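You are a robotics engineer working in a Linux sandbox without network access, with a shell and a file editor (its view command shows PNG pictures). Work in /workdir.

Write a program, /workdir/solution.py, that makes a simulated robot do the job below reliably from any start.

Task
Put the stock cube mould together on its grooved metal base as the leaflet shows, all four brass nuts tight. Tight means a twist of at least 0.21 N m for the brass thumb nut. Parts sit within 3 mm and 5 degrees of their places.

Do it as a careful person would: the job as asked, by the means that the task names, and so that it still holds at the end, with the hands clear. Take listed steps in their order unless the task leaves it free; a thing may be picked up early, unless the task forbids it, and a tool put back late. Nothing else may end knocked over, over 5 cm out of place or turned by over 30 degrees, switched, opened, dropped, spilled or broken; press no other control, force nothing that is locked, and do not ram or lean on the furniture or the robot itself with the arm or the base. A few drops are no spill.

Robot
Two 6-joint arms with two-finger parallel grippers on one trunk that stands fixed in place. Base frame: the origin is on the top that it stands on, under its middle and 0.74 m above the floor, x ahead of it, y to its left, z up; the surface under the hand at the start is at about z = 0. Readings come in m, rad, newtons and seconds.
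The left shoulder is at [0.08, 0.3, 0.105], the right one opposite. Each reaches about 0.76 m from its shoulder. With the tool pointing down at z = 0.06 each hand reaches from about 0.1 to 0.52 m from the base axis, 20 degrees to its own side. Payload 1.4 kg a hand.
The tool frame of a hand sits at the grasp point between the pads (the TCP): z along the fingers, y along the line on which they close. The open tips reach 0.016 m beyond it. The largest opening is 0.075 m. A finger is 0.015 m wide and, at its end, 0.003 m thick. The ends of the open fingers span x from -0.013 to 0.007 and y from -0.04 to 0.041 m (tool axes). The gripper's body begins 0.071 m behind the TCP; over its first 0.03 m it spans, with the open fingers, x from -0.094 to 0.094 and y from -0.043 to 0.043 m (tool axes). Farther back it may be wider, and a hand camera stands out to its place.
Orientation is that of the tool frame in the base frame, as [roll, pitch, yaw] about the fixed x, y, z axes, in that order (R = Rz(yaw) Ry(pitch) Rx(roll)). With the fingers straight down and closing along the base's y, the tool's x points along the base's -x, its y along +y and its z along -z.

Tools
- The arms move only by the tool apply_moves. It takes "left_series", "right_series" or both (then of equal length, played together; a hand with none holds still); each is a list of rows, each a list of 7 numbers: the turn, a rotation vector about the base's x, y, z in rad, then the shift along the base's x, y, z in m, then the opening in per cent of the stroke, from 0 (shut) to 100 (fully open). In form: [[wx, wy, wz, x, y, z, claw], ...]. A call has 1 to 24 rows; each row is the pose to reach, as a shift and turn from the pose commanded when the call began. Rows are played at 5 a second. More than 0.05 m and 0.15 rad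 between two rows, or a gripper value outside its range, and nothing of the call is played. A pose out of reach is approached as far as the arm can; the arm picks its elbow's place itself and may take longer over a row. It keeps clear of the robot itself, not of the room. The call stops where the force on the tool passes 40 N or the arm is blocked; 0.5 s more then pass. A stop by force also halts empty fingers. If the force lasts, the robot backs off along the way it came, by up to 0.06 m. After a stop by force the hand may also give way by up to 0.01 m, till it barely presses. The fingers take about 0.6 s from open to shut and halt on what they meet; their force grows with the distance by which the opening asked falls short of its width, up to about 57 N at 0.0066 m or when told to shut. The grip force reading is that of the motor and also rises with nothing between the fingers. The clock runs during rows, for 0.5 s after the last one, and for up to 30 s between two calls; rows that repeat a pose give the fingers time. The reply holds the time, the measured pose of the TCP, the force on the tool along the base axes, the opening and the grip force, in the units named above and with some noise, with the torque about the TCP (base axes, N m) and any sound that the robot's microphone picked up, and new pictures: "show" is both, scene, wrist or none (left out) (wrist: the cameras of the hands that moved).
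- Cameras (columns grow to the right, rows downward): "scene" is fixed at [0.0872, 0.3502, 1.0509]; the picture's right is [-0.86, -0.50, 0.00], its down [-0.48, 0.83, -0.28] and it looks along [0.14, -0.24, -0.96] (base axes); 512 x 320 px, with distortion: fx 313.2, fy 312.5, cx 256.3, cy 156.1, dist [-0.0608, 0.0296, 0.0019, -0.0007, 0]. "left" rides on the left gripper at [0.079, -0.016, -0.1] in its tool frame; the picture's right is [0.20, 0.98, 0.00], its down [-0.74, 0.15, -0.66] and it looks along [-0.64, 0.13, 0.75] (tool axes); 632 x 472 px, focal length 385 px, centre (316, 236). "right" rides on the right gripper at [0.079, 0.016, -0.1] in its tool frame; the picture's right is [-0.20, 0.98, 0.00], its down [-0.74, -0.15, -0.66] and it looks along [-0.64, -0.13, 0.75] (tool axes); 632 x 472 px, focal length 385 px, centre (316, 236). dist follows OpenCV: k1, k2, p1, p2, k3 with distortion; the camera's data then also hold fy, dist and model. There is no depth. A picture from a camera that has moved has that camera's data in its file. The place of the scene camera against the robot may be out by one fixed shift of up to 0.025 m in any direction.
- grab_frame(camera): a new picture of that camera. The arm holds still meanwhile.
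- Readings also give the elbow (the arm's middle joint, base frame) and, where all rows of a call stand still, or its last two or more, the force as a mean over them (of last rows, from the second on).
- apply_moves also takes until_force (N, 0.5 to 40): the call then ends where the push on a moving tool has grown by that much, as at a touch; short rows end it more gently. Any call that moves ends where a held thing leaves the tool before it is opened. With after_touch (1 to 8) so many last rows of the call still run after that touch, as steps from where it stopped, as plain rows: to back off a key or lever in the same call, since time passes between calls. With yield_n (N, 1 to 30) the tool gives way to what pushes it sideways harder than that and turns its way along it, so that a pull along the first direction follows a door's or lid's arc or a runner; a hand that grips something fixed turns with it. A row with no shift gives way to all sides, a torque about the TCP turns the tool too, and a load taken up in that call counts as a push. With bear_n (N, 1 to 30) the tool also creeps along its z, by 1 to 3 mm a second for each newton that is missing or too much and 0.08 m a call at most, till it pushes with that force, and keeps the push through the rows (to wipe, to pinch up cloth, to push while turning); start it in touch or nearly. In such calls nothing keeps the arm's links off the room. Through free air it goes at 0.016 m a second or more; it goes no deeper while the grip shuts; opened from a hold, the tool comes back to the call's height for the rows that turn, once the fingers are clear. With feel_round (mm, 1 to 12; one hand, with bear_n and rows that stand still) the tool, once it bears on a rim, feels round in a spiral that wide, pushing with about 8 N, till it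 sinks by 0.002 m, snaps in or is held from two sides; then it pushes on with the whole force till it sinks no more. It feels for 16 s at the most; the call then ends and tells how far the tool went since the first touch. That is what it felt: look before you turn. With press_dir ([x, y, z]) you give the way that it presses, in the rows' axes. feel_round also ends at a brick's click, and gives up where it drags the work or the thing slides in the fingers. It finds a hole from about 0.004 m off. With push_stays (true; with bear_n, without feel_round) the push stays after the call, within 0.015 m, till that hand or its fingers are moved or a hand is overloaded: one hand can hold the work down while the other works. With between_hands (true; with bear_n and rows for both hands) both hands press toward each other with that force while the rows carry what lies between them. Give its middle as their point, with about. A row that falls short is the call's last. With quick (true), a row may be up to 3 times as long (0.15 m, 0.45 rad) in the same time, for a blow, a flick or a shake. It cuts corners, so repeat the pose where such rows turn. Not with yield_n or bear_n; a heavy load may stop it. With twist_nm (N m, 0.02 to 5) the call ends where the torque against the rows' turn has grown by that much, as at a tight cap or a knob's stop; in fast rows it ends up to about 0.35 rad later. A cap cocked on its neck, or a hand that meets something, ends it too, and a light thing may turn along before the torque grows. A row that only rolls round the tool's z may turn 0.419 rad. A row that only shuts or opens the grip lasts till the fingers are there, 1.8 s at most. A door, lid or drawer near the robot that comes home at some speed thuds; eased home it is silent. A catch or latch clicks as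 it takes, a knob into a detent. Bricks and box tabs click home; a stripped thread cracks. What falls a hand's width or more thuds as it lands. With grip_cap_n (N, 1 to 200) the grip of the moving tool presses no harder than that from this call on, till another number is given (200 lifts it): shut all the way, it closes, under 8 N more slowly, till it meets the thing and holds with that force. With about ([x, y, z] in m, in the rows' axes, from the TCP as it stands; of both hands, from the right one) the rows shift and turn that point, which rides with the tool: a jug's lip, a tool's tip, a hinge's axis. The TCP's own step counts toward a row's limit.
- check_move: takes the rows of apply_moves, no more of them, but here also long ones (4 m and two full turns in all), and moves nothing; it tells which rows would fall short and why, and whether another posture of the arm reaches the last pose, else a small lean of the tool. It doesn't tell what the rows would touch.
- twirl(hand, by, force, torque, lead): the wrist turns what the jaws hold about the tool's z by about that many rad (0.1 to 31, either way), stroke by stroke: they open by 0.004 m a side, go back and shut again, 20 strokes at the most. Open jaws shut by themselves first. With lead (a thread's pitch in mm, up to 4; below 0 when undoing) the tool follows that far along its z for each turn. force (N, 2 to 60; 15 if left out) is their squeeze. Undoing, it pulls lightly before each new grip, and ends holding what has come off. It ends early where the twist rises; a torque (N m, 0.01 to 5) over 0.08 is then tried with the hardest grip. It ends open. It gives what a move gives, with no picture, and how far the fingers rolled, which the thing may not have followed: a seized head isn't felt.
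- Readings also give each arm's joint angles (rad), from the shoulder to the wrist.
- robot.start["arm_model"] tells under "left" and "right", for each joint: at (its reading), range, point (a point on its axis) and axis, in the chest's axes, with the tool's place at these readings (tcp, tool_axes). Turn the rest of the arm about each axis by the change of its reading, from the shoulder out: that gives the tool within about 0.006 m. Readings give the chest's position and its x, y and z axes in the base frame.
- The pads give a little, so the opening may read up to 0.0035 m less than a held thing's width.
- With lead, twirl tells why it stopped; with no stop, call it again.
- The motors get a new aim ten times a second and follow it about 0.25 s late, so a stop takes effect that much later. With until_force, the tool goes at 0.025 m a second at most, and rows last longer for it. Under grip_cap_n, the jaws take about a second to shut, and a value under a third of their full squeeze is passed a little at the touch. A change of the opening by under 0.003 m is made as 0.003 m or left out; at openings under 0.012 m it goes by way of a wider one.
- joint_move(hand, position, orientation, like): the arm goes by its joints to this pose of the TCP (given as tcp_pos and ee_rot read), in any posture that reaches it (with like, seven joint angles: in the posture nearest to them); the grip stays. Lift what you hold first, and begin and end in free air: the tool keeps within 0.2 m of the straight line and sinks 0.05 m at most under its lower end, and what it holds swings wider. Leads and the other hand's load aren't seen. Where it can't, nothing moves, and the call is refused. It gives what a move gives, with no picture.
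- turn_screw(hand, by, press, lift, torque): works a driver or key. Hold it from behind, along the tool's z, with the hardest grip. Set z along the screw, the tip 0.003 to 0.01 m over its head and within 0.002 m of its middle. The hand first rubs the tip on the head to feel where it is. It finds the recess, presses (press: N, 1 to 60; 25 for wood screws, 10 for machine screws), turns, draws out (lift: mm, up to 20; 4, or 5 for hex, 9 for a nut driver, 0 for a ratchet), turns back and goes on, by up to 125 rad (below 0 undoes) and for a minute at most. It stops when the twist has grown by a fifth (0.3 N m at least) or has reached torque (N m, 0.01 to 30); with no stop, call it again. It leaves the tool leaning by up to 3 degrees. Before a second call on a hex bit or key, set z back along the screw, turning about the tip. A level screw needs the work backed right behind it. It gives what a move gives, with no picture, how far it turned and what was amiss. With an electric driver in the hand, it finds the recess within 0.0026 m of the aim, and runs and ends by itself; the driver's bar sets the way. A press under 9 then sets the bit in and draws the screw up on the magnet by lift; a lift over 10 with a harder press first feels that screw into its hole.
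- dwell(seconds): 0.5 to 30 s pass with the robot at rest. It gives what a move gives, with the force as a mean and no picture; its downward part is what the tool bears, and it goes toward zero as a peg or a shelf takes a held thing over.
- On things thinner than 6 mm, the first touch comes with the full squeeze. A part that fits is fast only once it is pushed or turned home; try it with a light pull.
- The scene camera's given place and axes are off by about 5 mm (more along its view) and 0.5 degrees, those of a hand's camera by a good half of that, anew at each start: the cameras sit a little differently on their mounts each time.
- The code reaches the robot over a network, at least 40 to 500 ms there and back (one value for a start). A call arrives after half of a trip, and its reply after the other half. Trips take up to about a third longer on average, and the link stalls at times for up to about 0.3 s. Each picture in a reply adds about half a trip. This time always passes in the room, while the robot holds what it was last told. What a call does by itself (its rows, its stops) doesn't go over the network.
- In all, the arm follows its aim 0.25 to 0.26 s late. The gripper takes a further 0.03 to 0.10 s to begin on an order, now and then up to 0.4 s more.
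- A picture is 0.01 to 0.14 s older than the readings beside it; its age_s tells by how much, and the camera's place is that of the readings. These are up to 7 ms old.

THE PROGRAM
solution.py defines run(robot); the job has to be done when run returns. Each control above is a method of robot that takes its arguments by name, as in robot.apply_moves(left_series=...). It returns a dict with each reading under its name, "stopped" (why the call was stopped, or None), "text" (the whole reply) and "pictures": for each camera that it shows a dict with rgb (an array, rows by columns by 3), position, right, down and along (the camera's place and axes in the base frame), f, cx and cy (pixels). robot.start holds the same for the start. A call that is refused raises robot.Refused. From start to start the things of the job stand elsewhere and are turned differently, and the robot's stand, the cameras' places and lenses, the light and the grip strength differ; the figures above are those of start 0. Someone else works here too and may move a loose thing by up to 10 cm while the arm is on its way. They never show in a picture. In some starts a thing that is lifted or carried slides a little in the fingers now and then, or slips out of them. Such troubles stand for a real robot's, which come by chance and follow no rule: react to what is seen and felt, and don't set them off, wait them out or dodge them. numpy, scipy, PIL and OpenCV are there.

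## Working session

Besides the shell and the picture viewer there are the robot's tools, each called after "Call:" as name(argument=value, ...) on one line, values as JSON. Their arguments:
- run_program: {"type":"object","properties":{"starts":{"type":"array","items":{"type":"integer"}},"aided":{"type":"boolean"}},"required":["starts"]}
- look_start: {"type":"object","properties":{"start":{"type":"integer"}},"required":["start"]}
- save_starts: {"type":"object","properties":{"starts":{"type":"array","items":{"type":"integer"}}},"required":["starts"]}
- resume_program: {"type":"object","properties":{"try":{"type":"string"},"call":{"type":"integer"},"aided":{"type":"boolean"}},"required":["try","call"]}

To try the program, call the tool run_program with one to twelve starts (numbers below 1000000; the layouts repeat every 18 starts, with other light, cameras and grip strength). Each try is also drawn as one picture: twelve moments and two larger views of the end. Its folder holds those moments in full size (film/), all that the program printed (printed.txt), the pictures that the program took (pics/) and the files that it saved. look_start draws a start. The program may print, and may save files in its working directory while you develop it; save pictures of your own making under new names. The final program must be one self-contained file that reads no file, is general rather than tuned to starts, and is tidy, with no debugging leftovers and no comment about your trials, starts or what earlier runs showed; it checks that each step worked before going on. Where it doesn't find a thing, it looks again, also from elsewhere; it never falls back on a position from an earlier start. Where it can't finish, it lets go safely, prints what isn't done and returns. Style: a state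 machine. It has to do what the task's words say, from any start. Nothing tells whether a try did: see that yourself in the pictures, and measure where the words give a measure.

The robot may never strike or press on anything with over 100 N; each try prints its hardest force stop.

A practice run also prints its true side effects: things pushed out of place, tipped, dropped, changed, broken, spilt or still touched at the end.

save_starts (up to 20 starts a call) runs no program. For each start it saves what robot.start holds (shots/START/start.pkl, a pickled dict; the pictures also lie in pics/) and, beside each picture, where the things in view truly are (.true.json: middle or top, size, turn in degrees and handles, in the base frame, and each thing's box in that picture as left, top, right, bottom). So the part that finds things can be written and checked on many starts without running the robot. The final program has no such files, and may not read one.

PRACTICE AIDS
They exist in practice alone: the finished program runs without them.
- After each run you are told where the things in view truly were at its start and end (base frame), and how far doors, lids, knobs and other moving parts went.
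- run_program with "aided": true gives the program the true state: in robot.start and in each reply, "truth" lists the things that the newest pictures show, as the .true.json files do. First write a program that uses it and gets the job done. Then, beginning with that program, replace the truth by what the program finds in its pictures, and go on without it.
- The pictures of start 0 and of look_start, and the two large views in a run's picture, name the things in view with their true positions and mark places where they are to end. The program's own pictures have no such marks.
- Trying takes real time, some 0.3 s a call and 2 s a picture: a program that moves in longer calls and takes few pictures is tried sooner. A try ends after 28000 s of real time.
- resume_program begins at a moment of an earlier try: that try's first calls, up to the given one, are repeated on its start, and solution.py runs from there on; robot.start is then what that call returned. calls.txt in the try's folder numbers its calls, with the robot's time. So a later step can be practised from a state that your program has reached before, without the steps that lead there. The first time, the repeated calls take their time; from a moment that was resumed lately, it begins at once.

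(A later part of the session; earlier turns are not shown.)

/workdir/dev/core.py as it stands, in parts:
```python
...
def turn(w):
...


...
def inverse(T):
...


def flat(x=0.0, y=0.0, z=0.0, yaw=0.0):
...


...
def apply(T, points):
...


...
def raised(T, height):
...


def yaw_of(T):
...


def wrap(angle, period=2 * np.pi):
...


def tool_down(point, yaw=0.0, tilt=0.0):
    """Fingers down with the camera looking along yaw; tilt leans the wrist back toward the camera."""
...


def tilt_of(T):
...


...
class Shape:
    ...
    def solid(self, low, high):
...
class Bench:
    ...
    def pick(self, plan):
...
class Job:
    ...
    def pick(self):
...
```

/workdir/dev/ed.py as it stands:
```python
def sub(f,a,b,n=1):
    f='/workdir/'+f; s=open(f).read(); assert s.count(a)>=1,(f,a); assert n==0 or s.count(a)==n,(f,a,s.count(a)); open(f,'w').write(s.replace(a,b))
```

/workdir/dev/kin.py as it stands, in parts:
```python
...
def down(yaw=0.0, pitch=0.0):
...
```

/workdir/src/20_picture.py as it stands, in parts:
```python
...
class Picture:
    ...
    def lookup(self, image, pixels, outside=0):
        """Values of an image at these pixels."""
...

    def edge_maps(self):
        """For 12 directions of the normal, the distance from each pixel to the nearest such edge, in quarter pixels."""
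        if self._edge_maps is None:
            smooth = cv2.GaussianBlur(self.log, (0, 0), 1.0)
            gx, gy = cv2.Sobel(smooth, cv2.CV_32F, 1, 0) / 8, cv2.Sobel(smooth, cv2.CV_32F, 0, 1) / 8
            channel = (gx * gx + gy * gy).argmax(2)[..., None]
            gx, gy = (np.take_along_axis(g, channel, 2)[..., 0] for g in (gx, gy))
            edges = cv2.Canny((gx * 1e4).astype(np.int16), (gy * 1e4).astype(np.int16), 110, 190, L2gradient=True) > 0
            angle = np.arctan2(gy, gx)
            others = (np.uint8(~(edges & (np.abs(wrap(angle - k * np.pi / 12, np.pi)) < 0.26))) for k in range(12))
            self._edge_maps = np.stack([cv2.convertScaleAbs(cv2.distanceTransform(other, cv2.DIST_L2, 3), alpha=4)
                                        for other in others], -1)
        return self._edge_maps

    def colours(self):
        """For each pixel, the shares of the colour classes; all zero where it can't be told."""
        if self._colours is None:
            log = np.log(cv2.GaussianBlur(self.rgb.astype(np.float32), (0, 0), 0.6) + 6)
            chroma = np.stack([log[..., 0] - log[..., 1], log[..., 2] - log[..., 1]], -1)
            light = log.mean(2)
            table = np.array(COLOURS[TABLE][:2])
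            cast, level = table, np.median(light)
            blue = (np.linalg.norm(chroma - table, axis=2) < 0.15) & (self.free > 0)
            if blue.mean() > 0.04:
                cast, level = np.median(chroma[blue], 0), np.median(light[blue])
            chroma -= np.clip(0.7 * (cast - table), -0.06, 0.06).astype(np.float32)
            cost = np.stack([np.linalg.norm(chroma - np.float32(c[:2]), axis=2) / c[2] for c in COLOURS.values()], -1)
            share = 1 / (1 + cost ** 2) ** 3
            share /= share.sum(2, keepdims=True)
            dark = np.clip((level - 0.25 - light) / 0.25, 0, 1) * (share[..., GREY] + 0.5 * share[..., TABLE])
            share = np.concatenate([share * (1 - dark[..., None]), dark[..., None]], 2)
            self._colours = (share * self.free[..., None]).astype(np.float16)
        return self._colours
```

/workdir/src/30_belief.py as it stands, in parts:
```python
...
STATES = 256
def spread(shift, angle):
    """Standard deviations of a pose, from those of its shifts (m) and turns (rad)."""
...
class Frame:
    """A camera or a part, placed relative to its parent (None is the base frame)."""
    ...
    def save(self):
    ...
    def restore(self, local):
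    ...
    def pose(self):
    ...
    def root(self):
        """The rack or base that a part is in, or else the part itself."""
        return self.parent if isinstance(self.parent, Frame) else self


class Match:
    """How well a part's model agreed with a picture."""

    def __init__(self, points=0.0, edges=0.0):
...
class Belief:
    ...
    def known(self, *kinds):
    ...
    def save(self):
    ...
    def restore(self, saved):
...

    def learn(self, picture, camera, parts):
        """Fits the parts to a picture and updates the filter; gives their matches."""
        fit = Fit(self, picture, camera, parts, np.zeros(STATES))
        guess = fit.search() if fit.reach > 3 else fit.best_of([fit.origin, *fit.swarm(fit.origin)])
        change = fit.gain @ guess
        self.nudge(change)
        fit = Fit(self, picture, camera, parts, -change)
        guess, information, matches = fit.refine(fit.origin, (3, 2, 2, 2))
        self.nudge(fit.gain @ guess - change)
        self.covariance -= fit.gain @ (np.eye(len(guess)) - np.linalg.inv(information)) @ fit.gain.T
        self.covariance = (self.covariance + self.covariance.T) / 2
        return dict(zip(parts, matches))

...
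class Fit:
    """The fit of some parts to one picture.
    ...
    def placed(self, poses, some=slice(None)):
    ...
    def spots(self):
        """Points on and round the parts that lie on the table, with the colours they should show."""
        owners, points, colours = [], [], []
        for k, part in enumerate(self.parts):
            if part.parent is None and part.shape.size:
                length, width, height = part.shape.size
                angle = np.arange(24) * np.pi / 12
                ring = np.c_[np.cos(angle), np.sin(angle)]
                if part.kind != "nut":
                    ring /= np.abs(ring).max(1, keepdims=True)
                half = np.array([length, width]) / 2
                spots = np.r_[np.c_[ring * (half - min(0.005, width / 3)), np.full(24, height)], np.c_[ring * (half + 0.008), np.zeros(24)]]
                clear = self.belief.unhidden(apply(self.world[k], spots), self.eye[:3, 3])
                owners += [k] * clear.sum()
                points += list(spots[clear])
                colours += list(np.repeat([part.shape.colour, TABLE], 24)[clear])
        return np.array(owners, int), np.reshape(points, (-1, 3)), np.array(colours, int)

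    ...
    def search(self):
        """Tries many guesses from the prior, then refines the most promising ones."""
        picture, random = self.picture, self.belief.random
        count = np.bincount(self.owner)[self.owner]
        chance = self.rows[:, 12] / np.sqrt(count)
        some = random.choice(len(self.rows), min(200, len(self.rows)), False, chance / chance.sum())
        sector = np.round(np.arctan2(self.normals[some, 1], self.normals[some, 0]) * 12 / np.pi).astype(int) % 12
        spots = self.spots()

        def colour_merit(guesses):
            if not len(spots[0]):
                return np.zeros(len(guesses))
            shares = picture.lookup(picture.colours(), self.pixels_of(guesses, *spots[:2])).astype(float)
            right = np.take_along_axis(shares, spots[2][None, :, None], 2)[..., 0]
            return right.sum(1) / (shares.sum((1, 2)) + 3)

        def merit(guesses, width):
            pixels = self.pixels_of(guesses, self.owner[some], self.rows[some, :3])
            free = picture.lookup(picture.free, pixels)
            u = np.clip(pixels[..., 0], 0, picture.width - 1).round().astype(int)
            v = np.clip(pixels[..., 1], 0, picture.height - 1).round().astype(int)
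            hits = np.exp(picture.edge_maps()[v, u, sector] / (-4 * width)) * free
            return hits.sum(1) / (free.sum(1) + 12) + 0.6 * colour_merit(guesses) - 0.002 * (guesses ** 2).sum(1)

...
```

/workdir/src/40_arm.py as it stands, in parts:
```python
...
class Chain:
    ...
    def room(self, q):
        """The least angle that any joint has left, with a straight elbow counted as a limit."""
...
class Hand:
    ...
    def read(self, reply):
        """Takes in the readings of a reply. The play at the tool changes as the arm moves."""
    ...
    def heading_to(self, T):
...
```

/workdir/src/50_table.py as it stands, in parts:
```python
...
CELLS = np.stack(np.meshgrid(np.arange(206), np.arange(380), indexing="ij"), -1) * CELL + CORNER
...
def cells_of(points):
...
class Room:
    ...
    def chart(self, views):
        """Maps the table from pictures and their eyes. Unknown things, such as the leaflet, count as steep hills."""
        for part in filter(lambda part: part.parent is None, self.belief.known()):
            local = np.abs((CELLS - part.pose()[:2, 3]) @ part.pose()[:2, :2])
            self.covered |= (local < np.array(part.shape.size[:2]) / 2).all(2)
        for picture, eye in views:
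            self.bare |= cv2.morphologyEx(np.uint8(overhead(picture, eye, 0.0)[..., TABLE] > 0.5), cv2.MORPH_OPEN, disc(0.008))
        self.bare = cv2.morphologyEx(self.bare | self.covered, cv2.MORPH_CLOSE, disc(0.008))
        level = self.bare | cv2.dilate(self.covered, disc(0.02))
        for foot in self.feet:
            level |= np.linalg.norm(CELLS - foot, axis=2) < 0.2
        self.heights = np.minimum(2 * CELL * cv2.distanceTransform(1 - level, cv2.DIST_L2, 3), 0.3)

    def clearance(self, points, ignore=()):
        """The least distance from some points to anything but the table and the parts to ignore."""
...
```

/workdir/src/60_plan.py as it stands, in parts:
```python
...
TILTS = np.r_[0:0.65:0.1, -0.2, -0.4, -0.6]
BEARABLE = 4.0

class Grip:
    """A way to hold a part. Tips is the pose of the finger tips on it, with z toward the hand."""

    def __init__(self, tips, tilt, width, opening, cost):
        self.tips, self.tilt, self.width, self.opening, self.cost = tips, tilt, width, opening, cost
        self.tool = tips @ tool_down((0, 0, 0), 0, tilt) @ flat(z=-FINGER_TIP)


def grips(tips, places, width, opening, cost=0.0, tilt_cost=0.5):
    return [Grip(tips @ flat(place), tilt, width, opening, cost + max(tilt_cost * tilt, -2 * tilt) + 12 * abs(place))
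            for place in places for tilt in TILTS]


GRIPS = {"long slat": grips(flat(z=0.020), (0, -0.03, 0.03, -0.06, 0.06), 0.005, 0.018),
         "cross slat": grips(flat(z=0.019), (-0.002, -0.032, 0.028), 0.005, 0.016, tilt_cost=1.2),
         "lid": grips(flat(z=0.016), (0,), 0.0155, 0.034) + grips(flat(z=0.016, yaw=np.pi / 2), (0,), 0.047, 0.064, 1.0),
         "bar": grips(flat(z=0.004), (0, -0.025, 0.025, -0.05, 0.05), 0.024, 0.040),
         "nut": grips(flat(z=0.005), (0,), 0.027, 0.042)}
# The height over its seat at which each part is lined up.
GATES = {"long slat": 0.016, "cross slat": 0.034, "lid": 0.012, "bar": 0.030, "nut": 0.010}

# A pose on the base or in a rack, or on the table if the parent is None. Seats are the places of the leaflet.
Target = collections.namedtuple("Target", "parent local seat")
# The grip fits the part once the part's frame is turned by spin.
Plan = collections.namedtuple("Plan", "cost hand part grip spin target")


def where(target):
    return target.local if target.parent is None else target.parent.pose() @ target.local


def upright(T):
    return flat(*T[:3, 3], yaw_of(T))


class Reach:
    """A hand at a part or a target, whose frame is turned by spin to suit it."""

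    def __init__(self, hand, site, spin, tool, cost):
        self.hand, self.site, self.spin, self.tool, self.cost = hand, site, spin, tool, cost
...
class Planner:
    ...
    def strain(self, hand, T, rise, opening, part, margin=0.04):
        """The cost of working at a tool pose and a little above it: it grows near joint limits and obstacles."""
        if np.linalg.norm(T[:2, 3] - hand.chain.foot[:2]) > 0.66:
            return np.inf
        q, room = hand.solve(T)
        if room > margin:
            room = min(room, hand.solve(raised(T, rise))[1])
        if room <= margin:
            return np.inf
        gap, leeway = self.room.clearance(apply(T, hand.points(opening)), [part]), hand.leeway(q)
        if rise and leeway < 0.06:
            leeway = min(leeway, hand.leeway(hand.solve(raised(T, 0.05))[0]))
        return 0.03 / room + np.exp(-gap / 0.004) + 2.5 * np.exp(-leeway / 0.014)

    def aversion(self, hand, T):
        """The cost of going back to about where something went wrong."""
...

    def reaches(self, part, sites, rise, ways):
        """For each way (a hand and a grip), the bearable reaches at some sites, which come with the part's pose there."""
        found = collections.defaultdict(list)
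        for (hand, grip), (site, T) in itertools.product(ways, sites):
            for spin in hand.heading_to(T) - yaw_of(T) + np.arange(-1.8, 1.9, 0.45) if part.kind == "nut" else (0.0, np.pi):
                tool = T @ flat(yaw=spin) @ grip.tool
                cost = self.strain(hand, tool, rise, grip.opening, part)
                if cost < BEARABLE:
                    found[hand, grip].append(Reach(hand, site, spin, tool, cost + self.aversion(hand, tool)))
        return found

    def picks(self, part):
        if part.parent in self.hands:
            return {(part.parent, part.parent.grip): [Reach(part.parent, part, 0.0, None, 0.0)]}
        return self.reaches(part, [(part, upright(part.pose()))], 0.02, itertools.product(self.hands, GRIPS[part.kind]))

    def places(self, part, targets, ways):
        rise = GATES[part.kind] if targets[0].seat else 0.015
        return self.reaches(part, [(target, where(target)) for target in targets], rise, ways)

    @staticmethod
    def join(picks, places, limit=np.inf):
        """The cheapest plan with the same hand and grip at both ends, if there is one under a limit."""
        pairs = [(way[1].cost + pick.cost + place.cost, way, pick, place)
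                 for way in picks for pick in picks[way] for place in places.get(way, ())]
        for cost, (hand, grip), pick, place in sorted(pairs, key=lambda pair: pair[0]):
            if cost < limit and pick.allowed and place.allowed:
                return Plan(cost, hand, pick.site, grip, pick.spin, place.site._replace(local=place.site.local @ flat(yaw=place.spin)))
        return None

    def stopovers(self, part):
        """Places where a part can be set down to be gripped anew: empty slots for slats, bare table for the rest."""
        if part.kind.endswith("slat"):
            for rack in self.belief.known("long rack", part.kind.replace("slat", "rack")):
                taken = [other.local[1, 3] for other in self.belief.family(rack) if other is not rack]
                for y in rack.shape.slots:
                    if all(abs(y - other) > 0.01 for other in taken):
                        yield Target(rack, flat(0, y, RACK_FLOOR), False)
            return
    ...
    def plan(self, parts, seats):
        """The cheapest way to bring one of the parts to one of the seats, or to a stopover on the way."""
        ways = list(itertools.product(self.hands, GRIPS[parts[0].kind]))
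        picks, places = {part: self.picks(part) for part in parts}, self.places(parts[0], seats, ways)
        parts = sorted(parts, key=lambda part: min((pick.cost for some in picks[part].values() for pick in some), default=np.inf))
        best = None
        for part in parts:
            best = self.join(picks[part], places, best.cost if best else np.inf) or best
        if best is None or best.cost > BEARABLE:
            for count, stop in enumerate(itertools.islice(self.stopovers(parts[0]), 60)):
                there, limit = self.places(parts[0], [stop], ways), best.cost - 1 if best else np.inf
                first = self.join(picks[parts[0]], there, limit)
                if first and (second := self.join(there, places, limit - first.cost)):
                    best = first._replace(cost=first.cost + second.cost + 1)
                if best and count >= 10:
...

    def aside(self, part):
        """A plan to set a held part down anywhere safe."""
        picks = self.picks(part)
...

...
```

```bash
cd /workdir; rm -rf dev/src_022; cp -r src dev/src_022; cat > src/55_hunt.py <<'E'


# ----------------------------------------------------------------------------------------------
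# Hunting for a part that may have fallen any way up, onto anything
# ----------------------------------------------------------------------------------------------

def overturned(shape, T):
    """The pose in which a part fills the same room upside down."""
    return T @ pose(turn(EX * np.pi), EZ * shape.size[2])


class Hunt:
    """Scores many poses against the edges that no known part accounts for. Poses are turns and middles here."""

    def __init__(self, belief, shape):
        self.belief, self.shape, self.shots = belief, shape, []
        self.middle = EZ * shape.size[2] / 2
        self.rows = shape.edges[np.linspace(0, len(shape.edges) - 1, 70).astype(int)]
        self.rows[:, :3] -= self.middle
        low, high = shape.solids[0]
        self.spots = belief.random.uniform(0.9 * low + 0.1 * high, 0.1 * low + 0.9 * high, (12, 3)) - self.middle

    def add(self, picture, camera, parts):
        """Adds a picture that shows these known parts."""
        explained = np.zeros_like(picture.free)
        if parts:
            fit = Fit(self.belief, picture, camera, parts, np.zeros(STATES))
            points, directions = fit.placed(np.array(fit.seen))
            ends = np.stack([picture.pixels(points + reach * directions) for reach in (-0.002, 0.002)], 1)
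            cv2.polylines(explained, list(ends.round().astype(np.int32)), False, 1, 4)
        self.shots.append((picture, inverse(camera.pose()), picture.edge_distances(explained)))

    def relief(self):
        """How high the known parts stand over each cell."""
        heights = np.zeros(CELLS.shape[:2], np.float32)
        boxes = [apply(part.pose(), list(itertools.product(*solid.T))) for part in self.belief.known() for solid in part.shape.solids]
        for corners in sorted(boxes, key=lambda corners: corners[:, 2].max()):
            cv2.fillConvexPoly(heights, cv2.convexHull(np.int32(np.c_[cells_of(corners)[::-1]])), corners[:, 2].max())
        return heights

    def scatter(self, places, relief):
        """Random poses in which the part would rest at these places."""
        random, count = self.belief.random, len(places)
        rolls, yaws = random.uniform(0, 2 * np.pi, (2, count))
        rolls -= (random.random(count) < 0.6) * (rolls % (np.pi / 2))
        points = self.rows[:, :3] @ Rotation.from_euler("xz", np.c_[rolls, yaws]).as_matrix().transpose(0, 2, 1)
        lifts = relief[cells_of((points[..., :2] + places[:, None]).reshape(-1, 2))].reshape(count, -1) - points[..., 2]
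        pitches = np.linspace(-0.8, 0.8, 13) * np.abs(np.linspace(-0.8, 0.8, 13))
        heights = np.array([(lifts + self.rows[:, 0] * np.tan(pitch)).max(1) for pitch in pitches])
        return Rotation.from_euler("xyz", np.c_[rolls, pitches[heights.argmin(0)], yaws]).as_matrix(), np.c_[places, heights.min(0)]

    def merit(self, turns, middles, width):
        """From 0 to 1: how well the part's edges and its colour show at each pose."""
        sums = np.zeros((4, len(turns)))
        for picture, into, distances in self.shots:
            axes, shifts = (into[:3, :3] @ turns).transpose(0, 2, 1), apply(into, middles)[:, None]
            points = self.rows[:, :3] @ axes + shifts
            facing = np.minimum(*[(self.rows[:, k:k + 3] @ axes * points).sum(2) for k in (6, 9)]) < 0
            pixels = picture.pixels(points)
            along = picture.pixels(points + 1e-3 * self.rows[:, 3:6] @ axes) - pixels
            shown = picture.lookup(picture.free, pixels) * facing * self.rows[:, 12]
            hits = picture.hits(distances, pixels, np.arctan2(along[..., 0], -along[..., 1]), width)
            shares = picture.lookup(picture.colours(), picture.pixels(self.spots @ axes + shifts)).sum(1, dtype=float)
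            sums += (hits * shown).sum(1), shown.sum(1), shares[:, self.shape.colour], shares.sum(1)
        return sums[0] / (sums[1] + 15) * np.minimum(0.15 + 1.2 * sums[2] / (sums[3] + 1), 1)

    def likeliest(self, places, count):
        """The best few poses that differ from each other, from a search that begins at these places."""
        random, relief, length = self.belief.random, self.relief(), self.shape.size[0]
        batches = [self.scatter(some, relief) for some in np.array_split(places, len(places) // 2000 + 1)]
        merits = np.concatenate([self.merit(*batch, 7.0) for batch in batches])
        turns, middles = (np.concatenate(half) for half in zip(*batches))
        for keep, width in zip(np.geomspace(700, 40, 14).astype(int), np.geomspace(7, 2, 14)):
            best, size = np.argsort(-merits)[:keep], 2400 // keep
            noise = random.normal(size=(keep, size, 6)) * np.linspace(0, 1, size)[:, None]
            noise = noise.reshape(-1, 6) * spread(0.0006, (0.04, 0.0012 / length, 0.0012 / length)) * width
            turns = np.repeat(turns[best], size, 0) @ Rotation.from_rotvec(noise[:, 3:]).as_matrix()
            middles = np.repeat(middles[best], size, 0) + noise[:, :3] + turns[:, :, 0] * noise[::-1, :1] * length * 15
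            merits = self.merit(turns, middles, width)
            best = merits.reshape(keep, size).argmax(1) + np.arange(keep) * size
            turns, middles, merits = turns[best], middles[best], merits[best]
        found = []
        while len(found) < count and merits.max() > 0.15:
            R, middle = turns[merits.argmax()], middles[merits.argmax()]
            found.append(pose(R, middle - R @ self.middle))
            merits[(np.linalg.norm(middles - middle, axis=1) < 0.006) & (np.abs(turns[:, :, 2] @ R[:, 2]) > 0.95)] = 0
        return found

    def merit_of(self, T):
        return self.merit(T[None, :3, :3], apply(T, [self.middle]), 3.0)[0]
E
python3 - <<'E'
import sys; sys.path.insert(0,'dev')
from ed import sub
def cut(f,a,b,new):
    f='/workdir/'+f; s=open(f).read(); i=s.index(a); j=s.index(b,i) if b else len(s); open(f,'w').write(s[:i]+new+s[j:])
open('dev/ed.py','a').write('''
def cut(f,a,b,new):
    f='/workdir/'+f; s=open(f).read(); i=s.index(a); j=s.index(b,i) if b else len(s); open(f,'w').write(s[:i]+new+s[j:])
''')
# picture
cut('src/20_picture.py','    def edge_maps(self):','    def colours(self):','''    def edge_distances(self, left_out=0):
        """For 12 directions of the normal, the distance from each pixel to the nearest such edge, in quarter pixels."""
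        smooth = cv2.GaussianBlur(self.log, (0, 0), 1.0)
        gx, gy = cv2.Sobel(smooth, cv2.CV_32F, 1, 0) / 8, cv2.Sobel(smooth, cv2.CV_32F, 0, 1) / 8
        channel = (gx * gx + gy * gy).argmax(2)[..., None]
        gx, gy = (np.take_along_axis(g, channel, 2)[..., 0] for g in (gx, gy))
        edges = cv2.Canny((gx * 1e4).astype(np.int16), (gy * 1e4).astype(np.int16), 110, 190, L2gradient=True) > 255 * left_out
        angle = np.arctan2(gy, gx)
        others = (np.uint8(~(edges & (np.abs(wrap(angle - k * np.pi / 12, np.pi)) < 0.26))) for k in range(12))
        return np.stack([cv2.convertScaleAbs(cv2.distanceTransform(other, cv2.DIST_L2, 3), alpha=4) for other in others], -1)

    def edge_maps(self):
        if self._edge_maps is None:
            self._edge_maps = self.edge_distances()
        return self._edge_maps

    def hits(self, distances, pixels, angles, width):
        """From 0 to 1: how near these pixels are to edges whose normals have these angles."""
        u = np.clip(pixels[..., 0], 0, self.width - 1).round().astype(int)
        v = np.clip(pixels[..., 1], 0, self.height - 1).round().astype(int)
        return np.exp(distances[v, u, np.round(angles * 12 / np.pi).astype(int) % 12] / (-4 * width))

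''')
sub('src/30_belief.py','''        sector = np.round(np.arctan2(self.normals[some, 1], self.normals[some, 0]) * 12 / np.pi).astype(int) % 12
        spots = self.spots()
''','''        angles, spots = np.arctan2(self.normals[some, 1], self.normals[some, 0]), self.spots()
''')
sub('src/30_belief.py','''            u = np.clip(pixels[..., 0], 0, picture.width - 1).round().astype(int)
            v = np.clip(pixels[..., 1], 0, picture.height - 1).round().astype(int)
            hits = np.exp(picture.edge_maps()[v, u, sector] / (-4 * width)) * free
''','''            hits = picture.hits(picture.edge_maps(), pixels, angles, width) * free
''')
sub('src/30_belief.py','''        return self.parent if isinstance(self.parent, Frame) else self
''','''        return self.parent if isinstance(self.parent, Frame) else self

    def on_table(self):
        """Whether a part is known to rest on the table, right way up."""
        return self.parent is None and self.local is not None and tilt_of(self.local) < 0.1 and self.local[2, 3] < 0.004
''')
sub('src/30_belief.py','            if part.parent is None and part.shape.size:','            if part.on_table():')
sub('src/30_belief.py','''    def learn(self, picture, camera, parts):
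''','''    def settle_on(self, options, attempt, least=0.0):
        """Attempts each option from the present belief. Keeps what came of the best, if its merit is over the least."""
        before = self.save()
        best = (least, before)
        for option in options:
            if (merit := attempt(option)) > best[0]:
                best = (merit, self.save())
            self.restore(before)
        self.restore(best[1])
        return best[0] > least

    def learn(self, picture, camera, parts):
''')
sub('src/50_table.py','filter(lambda part: part.parent is None, self.belief.known())','filter(Frame.on_table, self.belief.parts)')
# plan
cut('src/60_plan.py','class Grip:','# The height over its seat','''class Grip:
    """A way to hold a part. Tips is the pose of the finger tips on it, with z toward where the hand comes from."""

    def __init__(self, tips, tilt, width, opening, cost):
        self.tips, self.tilt, self.width, self.opening, self.cost = tips, tilt, width, opening, cost
        self.tool = tips @ tool_down((0, 0, 0), 0, tilt) @ flat(z=-FINGER_TIP)


def grips(tips, places, width, opening, cost=0.0, tilt_cost=0.5):
    return [Grip(tips @ flat(place), tilt, width, opening, cost + max(tilt_cost * tilt, -2 * tilt) + 12 * abs(place))
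            for place in places for tilt in TILTS]


def side_grips(kind, place, depth):
    """Grips across the height of a part that lies on its side. They take it by an end, to leave room for the other hand."""
    _, width, height = SHAPES[kind].size
    face = pose(turn(EX * np.pi / 2), (0, depth - width / 2, height / 2))
    return [grip for yaw in (0, np.pi) for grip in grips(face @ flat(yaw=yaw), (place,), height, height + 0.013, -12 * place, 1.5)]


GRIPS = {"long slat": grips(flat(z=0.020), (0, -0.03, 0.03, -0.06, 0.06), 0.005, 0.018),
         "cross slat": grips(flat(z=0.019), (-0.002, -0.032, 0.028), 0.005, 0.016, tilt_cost=1.2),
         "lid": grips(flat(z=0.016), (0,), 0.0155, 0.034) + grips(flat(z=0.016, yaw=np.pi / 2), (0,), 0.047, 0.064, 1.0),
         "bar": grips(flat(z=0.004), (0, -0.025, 0.025, -0.05, 0.05), 0.024, 0.040),
         "nut": grips(flat(z=0.005), (0,), 0.027, 0.042)}
SIDE_GRIPS = {"long slat": side_grips("long slat", 0.06, 0.0045), "cross slat": side_grips("cross slat", 0.052, 0.0045),
              "lid": [], "bar": side_grips("bar", 0.06, 0.016), "nut": []}
''')
cut('src/60_plan.py','# The grip fits the part once','def where(','''# The grip fits the part once the part's frame is turned by spin. A meeting is the pose at which the other hand offers it.
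Plan = collections.namedtuple("Plan", "cost hand part meeting grip spin target")
MEETINGS = [flat(x, y, 0.17, yaw) @ pose(turn(EX * roll), 0) for x in (0.2, 0.28) for y in (-0.05, 0.05)
            for yaw in np.arange(12) * np.pi / 6 for roll in (-1.0, -0.6)]


''')
sub('src/60_plan.py','''    return flat(*T[:3, 3], yaw_of(T))
''','''    return flat(*T[:3, 3], yaw_of(T))


def attitude(part):
    """The pose in which a part is gripped; a slight lean is put down to the eye."""
    return upright(part.pose()) if part.seat is not None or tilt_of(part.pose()) < 0.06 else part.pose()
''')
sub('src/60_plan.py','''        gap, leeway = self.room.clearance(apply(T, hand.points(opening)), [part]), hand.leeway(q)
''','''        outside = hand.points(opening)
        points = apply(T, outside)
        if points[:, 2].min() < -0.004:
            return np.inf
        gap, leeway = min(self.room.clearance(points, [part]), points[outside[:, 2] < -0.02, 2].min()), hand.leeway(q)
''')
cut('src/60_plan.py','    def reaches(self, part','    def places(','''    def reaches(self, part, sites, rise, ways):
        """For each way (a hand and a grip), the bearable reaches at some sites, which come with the part's pose there."""
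        found = collections.defaultdict(list)
        for (hand, grip), (site, T) in itertools.product(ways, sites):
            spins = (0.0, np.pi)
            if part.kind == "nut":
                spins = hand.heading_to(T) - yaw_of(T) + np.arange(-1.8, 1.9, 0.45) if tilt_of(T) < 0.3 else (0.0, np.pi)
            for spin in spins:
                tool = T @ flat(yaw=spin) @ grip.tool
                cost = self.strain(hand, tool, rise, grip.opening, part)
                if cost < BEARABLE:
                    found[hand, grip].append(Reach(hand, site, spin, tool, cost + self.aversion(hand, tool)))
        return found

    def picks(self, part, choice=None):
        if part.parent not in self.hands:
            return self.reaches(part, [((part, None), attitude(part))], 0.02, itertools.product(self.hands, choice or GRIPS[part.kind]))
        if part.parent.grip in SIDE_GRIPS[part.kind]:
            return self.takeovers(part, part.parent)
        return {(part.parent, part.parent.grip): [Reach(part.parent, (part, None), 0.0, None, 0.0)]}

    def takeovers(self, part, giver):
        """The reaches with which the other hand can take a part from the giver, each hand staying on its own side."""
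        taker, = set(self.hands) - {giver}
        found = collections.defaultdict(list)
        for meeting in MEETINGS:
            offer = meeting @ inverse(part.local)
            cost = self.strain(giver, offer, 0.02, giver.grip.opening, part, 0.1)
            if cost < 1 and offer[1, 2] * giver.outward < -0.3:
                ways = [(taker, grip) for grip in GRIPS[part.kind] if grip.tips[0, 3] > 0.02]
                for way, reaches in self.reaches(part, [((part, meeting), meeting)], 0.04, ways).items():
                    for reach in reaches:
                        gap = np.linalg.norm(apply(reach.tool - offer, (-0.02, 0, -0.052))) - 0.145
                        reach.cost += cost + np.exp(-gap / 0.015)
                        found[way] += [reach] * int(gap > 0)
        return found

''')
sub('src/60_plan.py','Plan(cost, hand, pick.site, grip,','Plan(cost, hand, *pick.site, grip,')
sub('src/60_plan.py','''        best = None
        for part in parts:
''','''        if not picks[parts[0]]:
            return self.tumble(parts[0]) if parts[0].kind == "nut" else self.salvage(parts[0], places, seats[0])
        best = None
        for part in parts:
''')
sub('src/60_plan.py','''    def aside(self, part):
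''','''    def salvage(self, part, places, seat):
        """A plan to pick up a part that lies on its side, best with the hand that isn't needed at its seat."""
        options = [(grip.cost + reach.cost + all(other is hand for other, _ in places), hand, grip, reach)
                   for (hand, grip), reaches in self.picks(part, SIDE_GRIPS[part.kind]).items() for reach in reaches]
        for cost, hand, grip, reach in sorted(options, key=lambda option: option[0]):
            if reach.allowed:
                return Plan(cost, hand, part, None, grip, reach.spin, seat)
        return None

    def tumble(self, nut):
        """A plan to set a fallen nut down turned toward upright, by as much as the wrist can rock. Its y has to be level."""
        lean = tilt_of(nut.pose())
        tips = flat(z=0.011) @ pose(turn(-EY * lean), 0) @ flat(z=-0.004)
        picks = self.picks(nut, [grip for yaw in (0, np.pi) for grip in grips(tips @ flat(yaw=yaw), (0,), 0.027, 0.042)])
        rest = pose(turn(EY * max(0.0, lean - 1.25)), 0)
        rest = raised(rest, -apply(rest, nut.shape.edges[:, :3])[:, 2].min().clip(max=-0.002))
        for stop in itertools.islice(self.stopovers(nut), 60):
            targets = [stop._replace(local=stop.local @ flat(yaw=yaw) @ rest) for yaw in np.arange(16) * np.pi / 8]
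            if plan := self.join(picks, self.places(nut, targets, picks)):
                return plan
        return None

    def aside(self, part):
''')
E
```

```text
(no output)
```

```bash
cd /workdir; ls; wc -l src/*.py; ls dev; cat solution.py | head -40
```

```text
bench
dev
pics
runs
shots
solution.py
src
start0
   124 src/00_head.py
   239 src/10_shapes.py
   125 src/20_picture.py
   352 src/30_belief.py
   365 src/40_arm.py
   116 src/50_table.py
    90 src/55_hunt.py
   229 src/60_plan.py
   309 src/70_bench.py
   145 src/74_fit.py
    79 src/76_screw.py
   186 src/80_job.py
  2359 total
__pycache__
a.png
b.png
bar.pkl
bar.png
base.pkl
base.png
bench.py
build.py
core.py
crack.pkl
crack.png
db.py
dbg.py
drops.py
dv.py
ed.py
exp.py
ext.py
f1.py
fitarm.py
geo.py
h_left.png
h_scene.png
ins.py
kin.py
lay.py
lg.sh
lid.pkl
lid.png
lrack.pkl
lrack.png
m0.png
m1.png
meet.py
mk.sh
mkbench.py
mont.py
montage.py
nf.py
pb.py
pf.py
pg.py
ph.py
pl.py
pr.py
pr2.py
probe.py
prof.py
reach.py
rec.py
rp.py
smoke.py
src_020
src_022
sv.py
t1.py
t2.py
t3.py
t4.py
t5.py
t6.py
t7.py
t8.py
t9.py
truths.py
tw.py
u1.py
u2.py
u3.py
u4.py
u5.py
u6.py
v1.py
v2.py
vis.py
import sys; sys.path.insert(0,'/workdir/dev')
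import probe
def run(robot): probe.main(robot)
```

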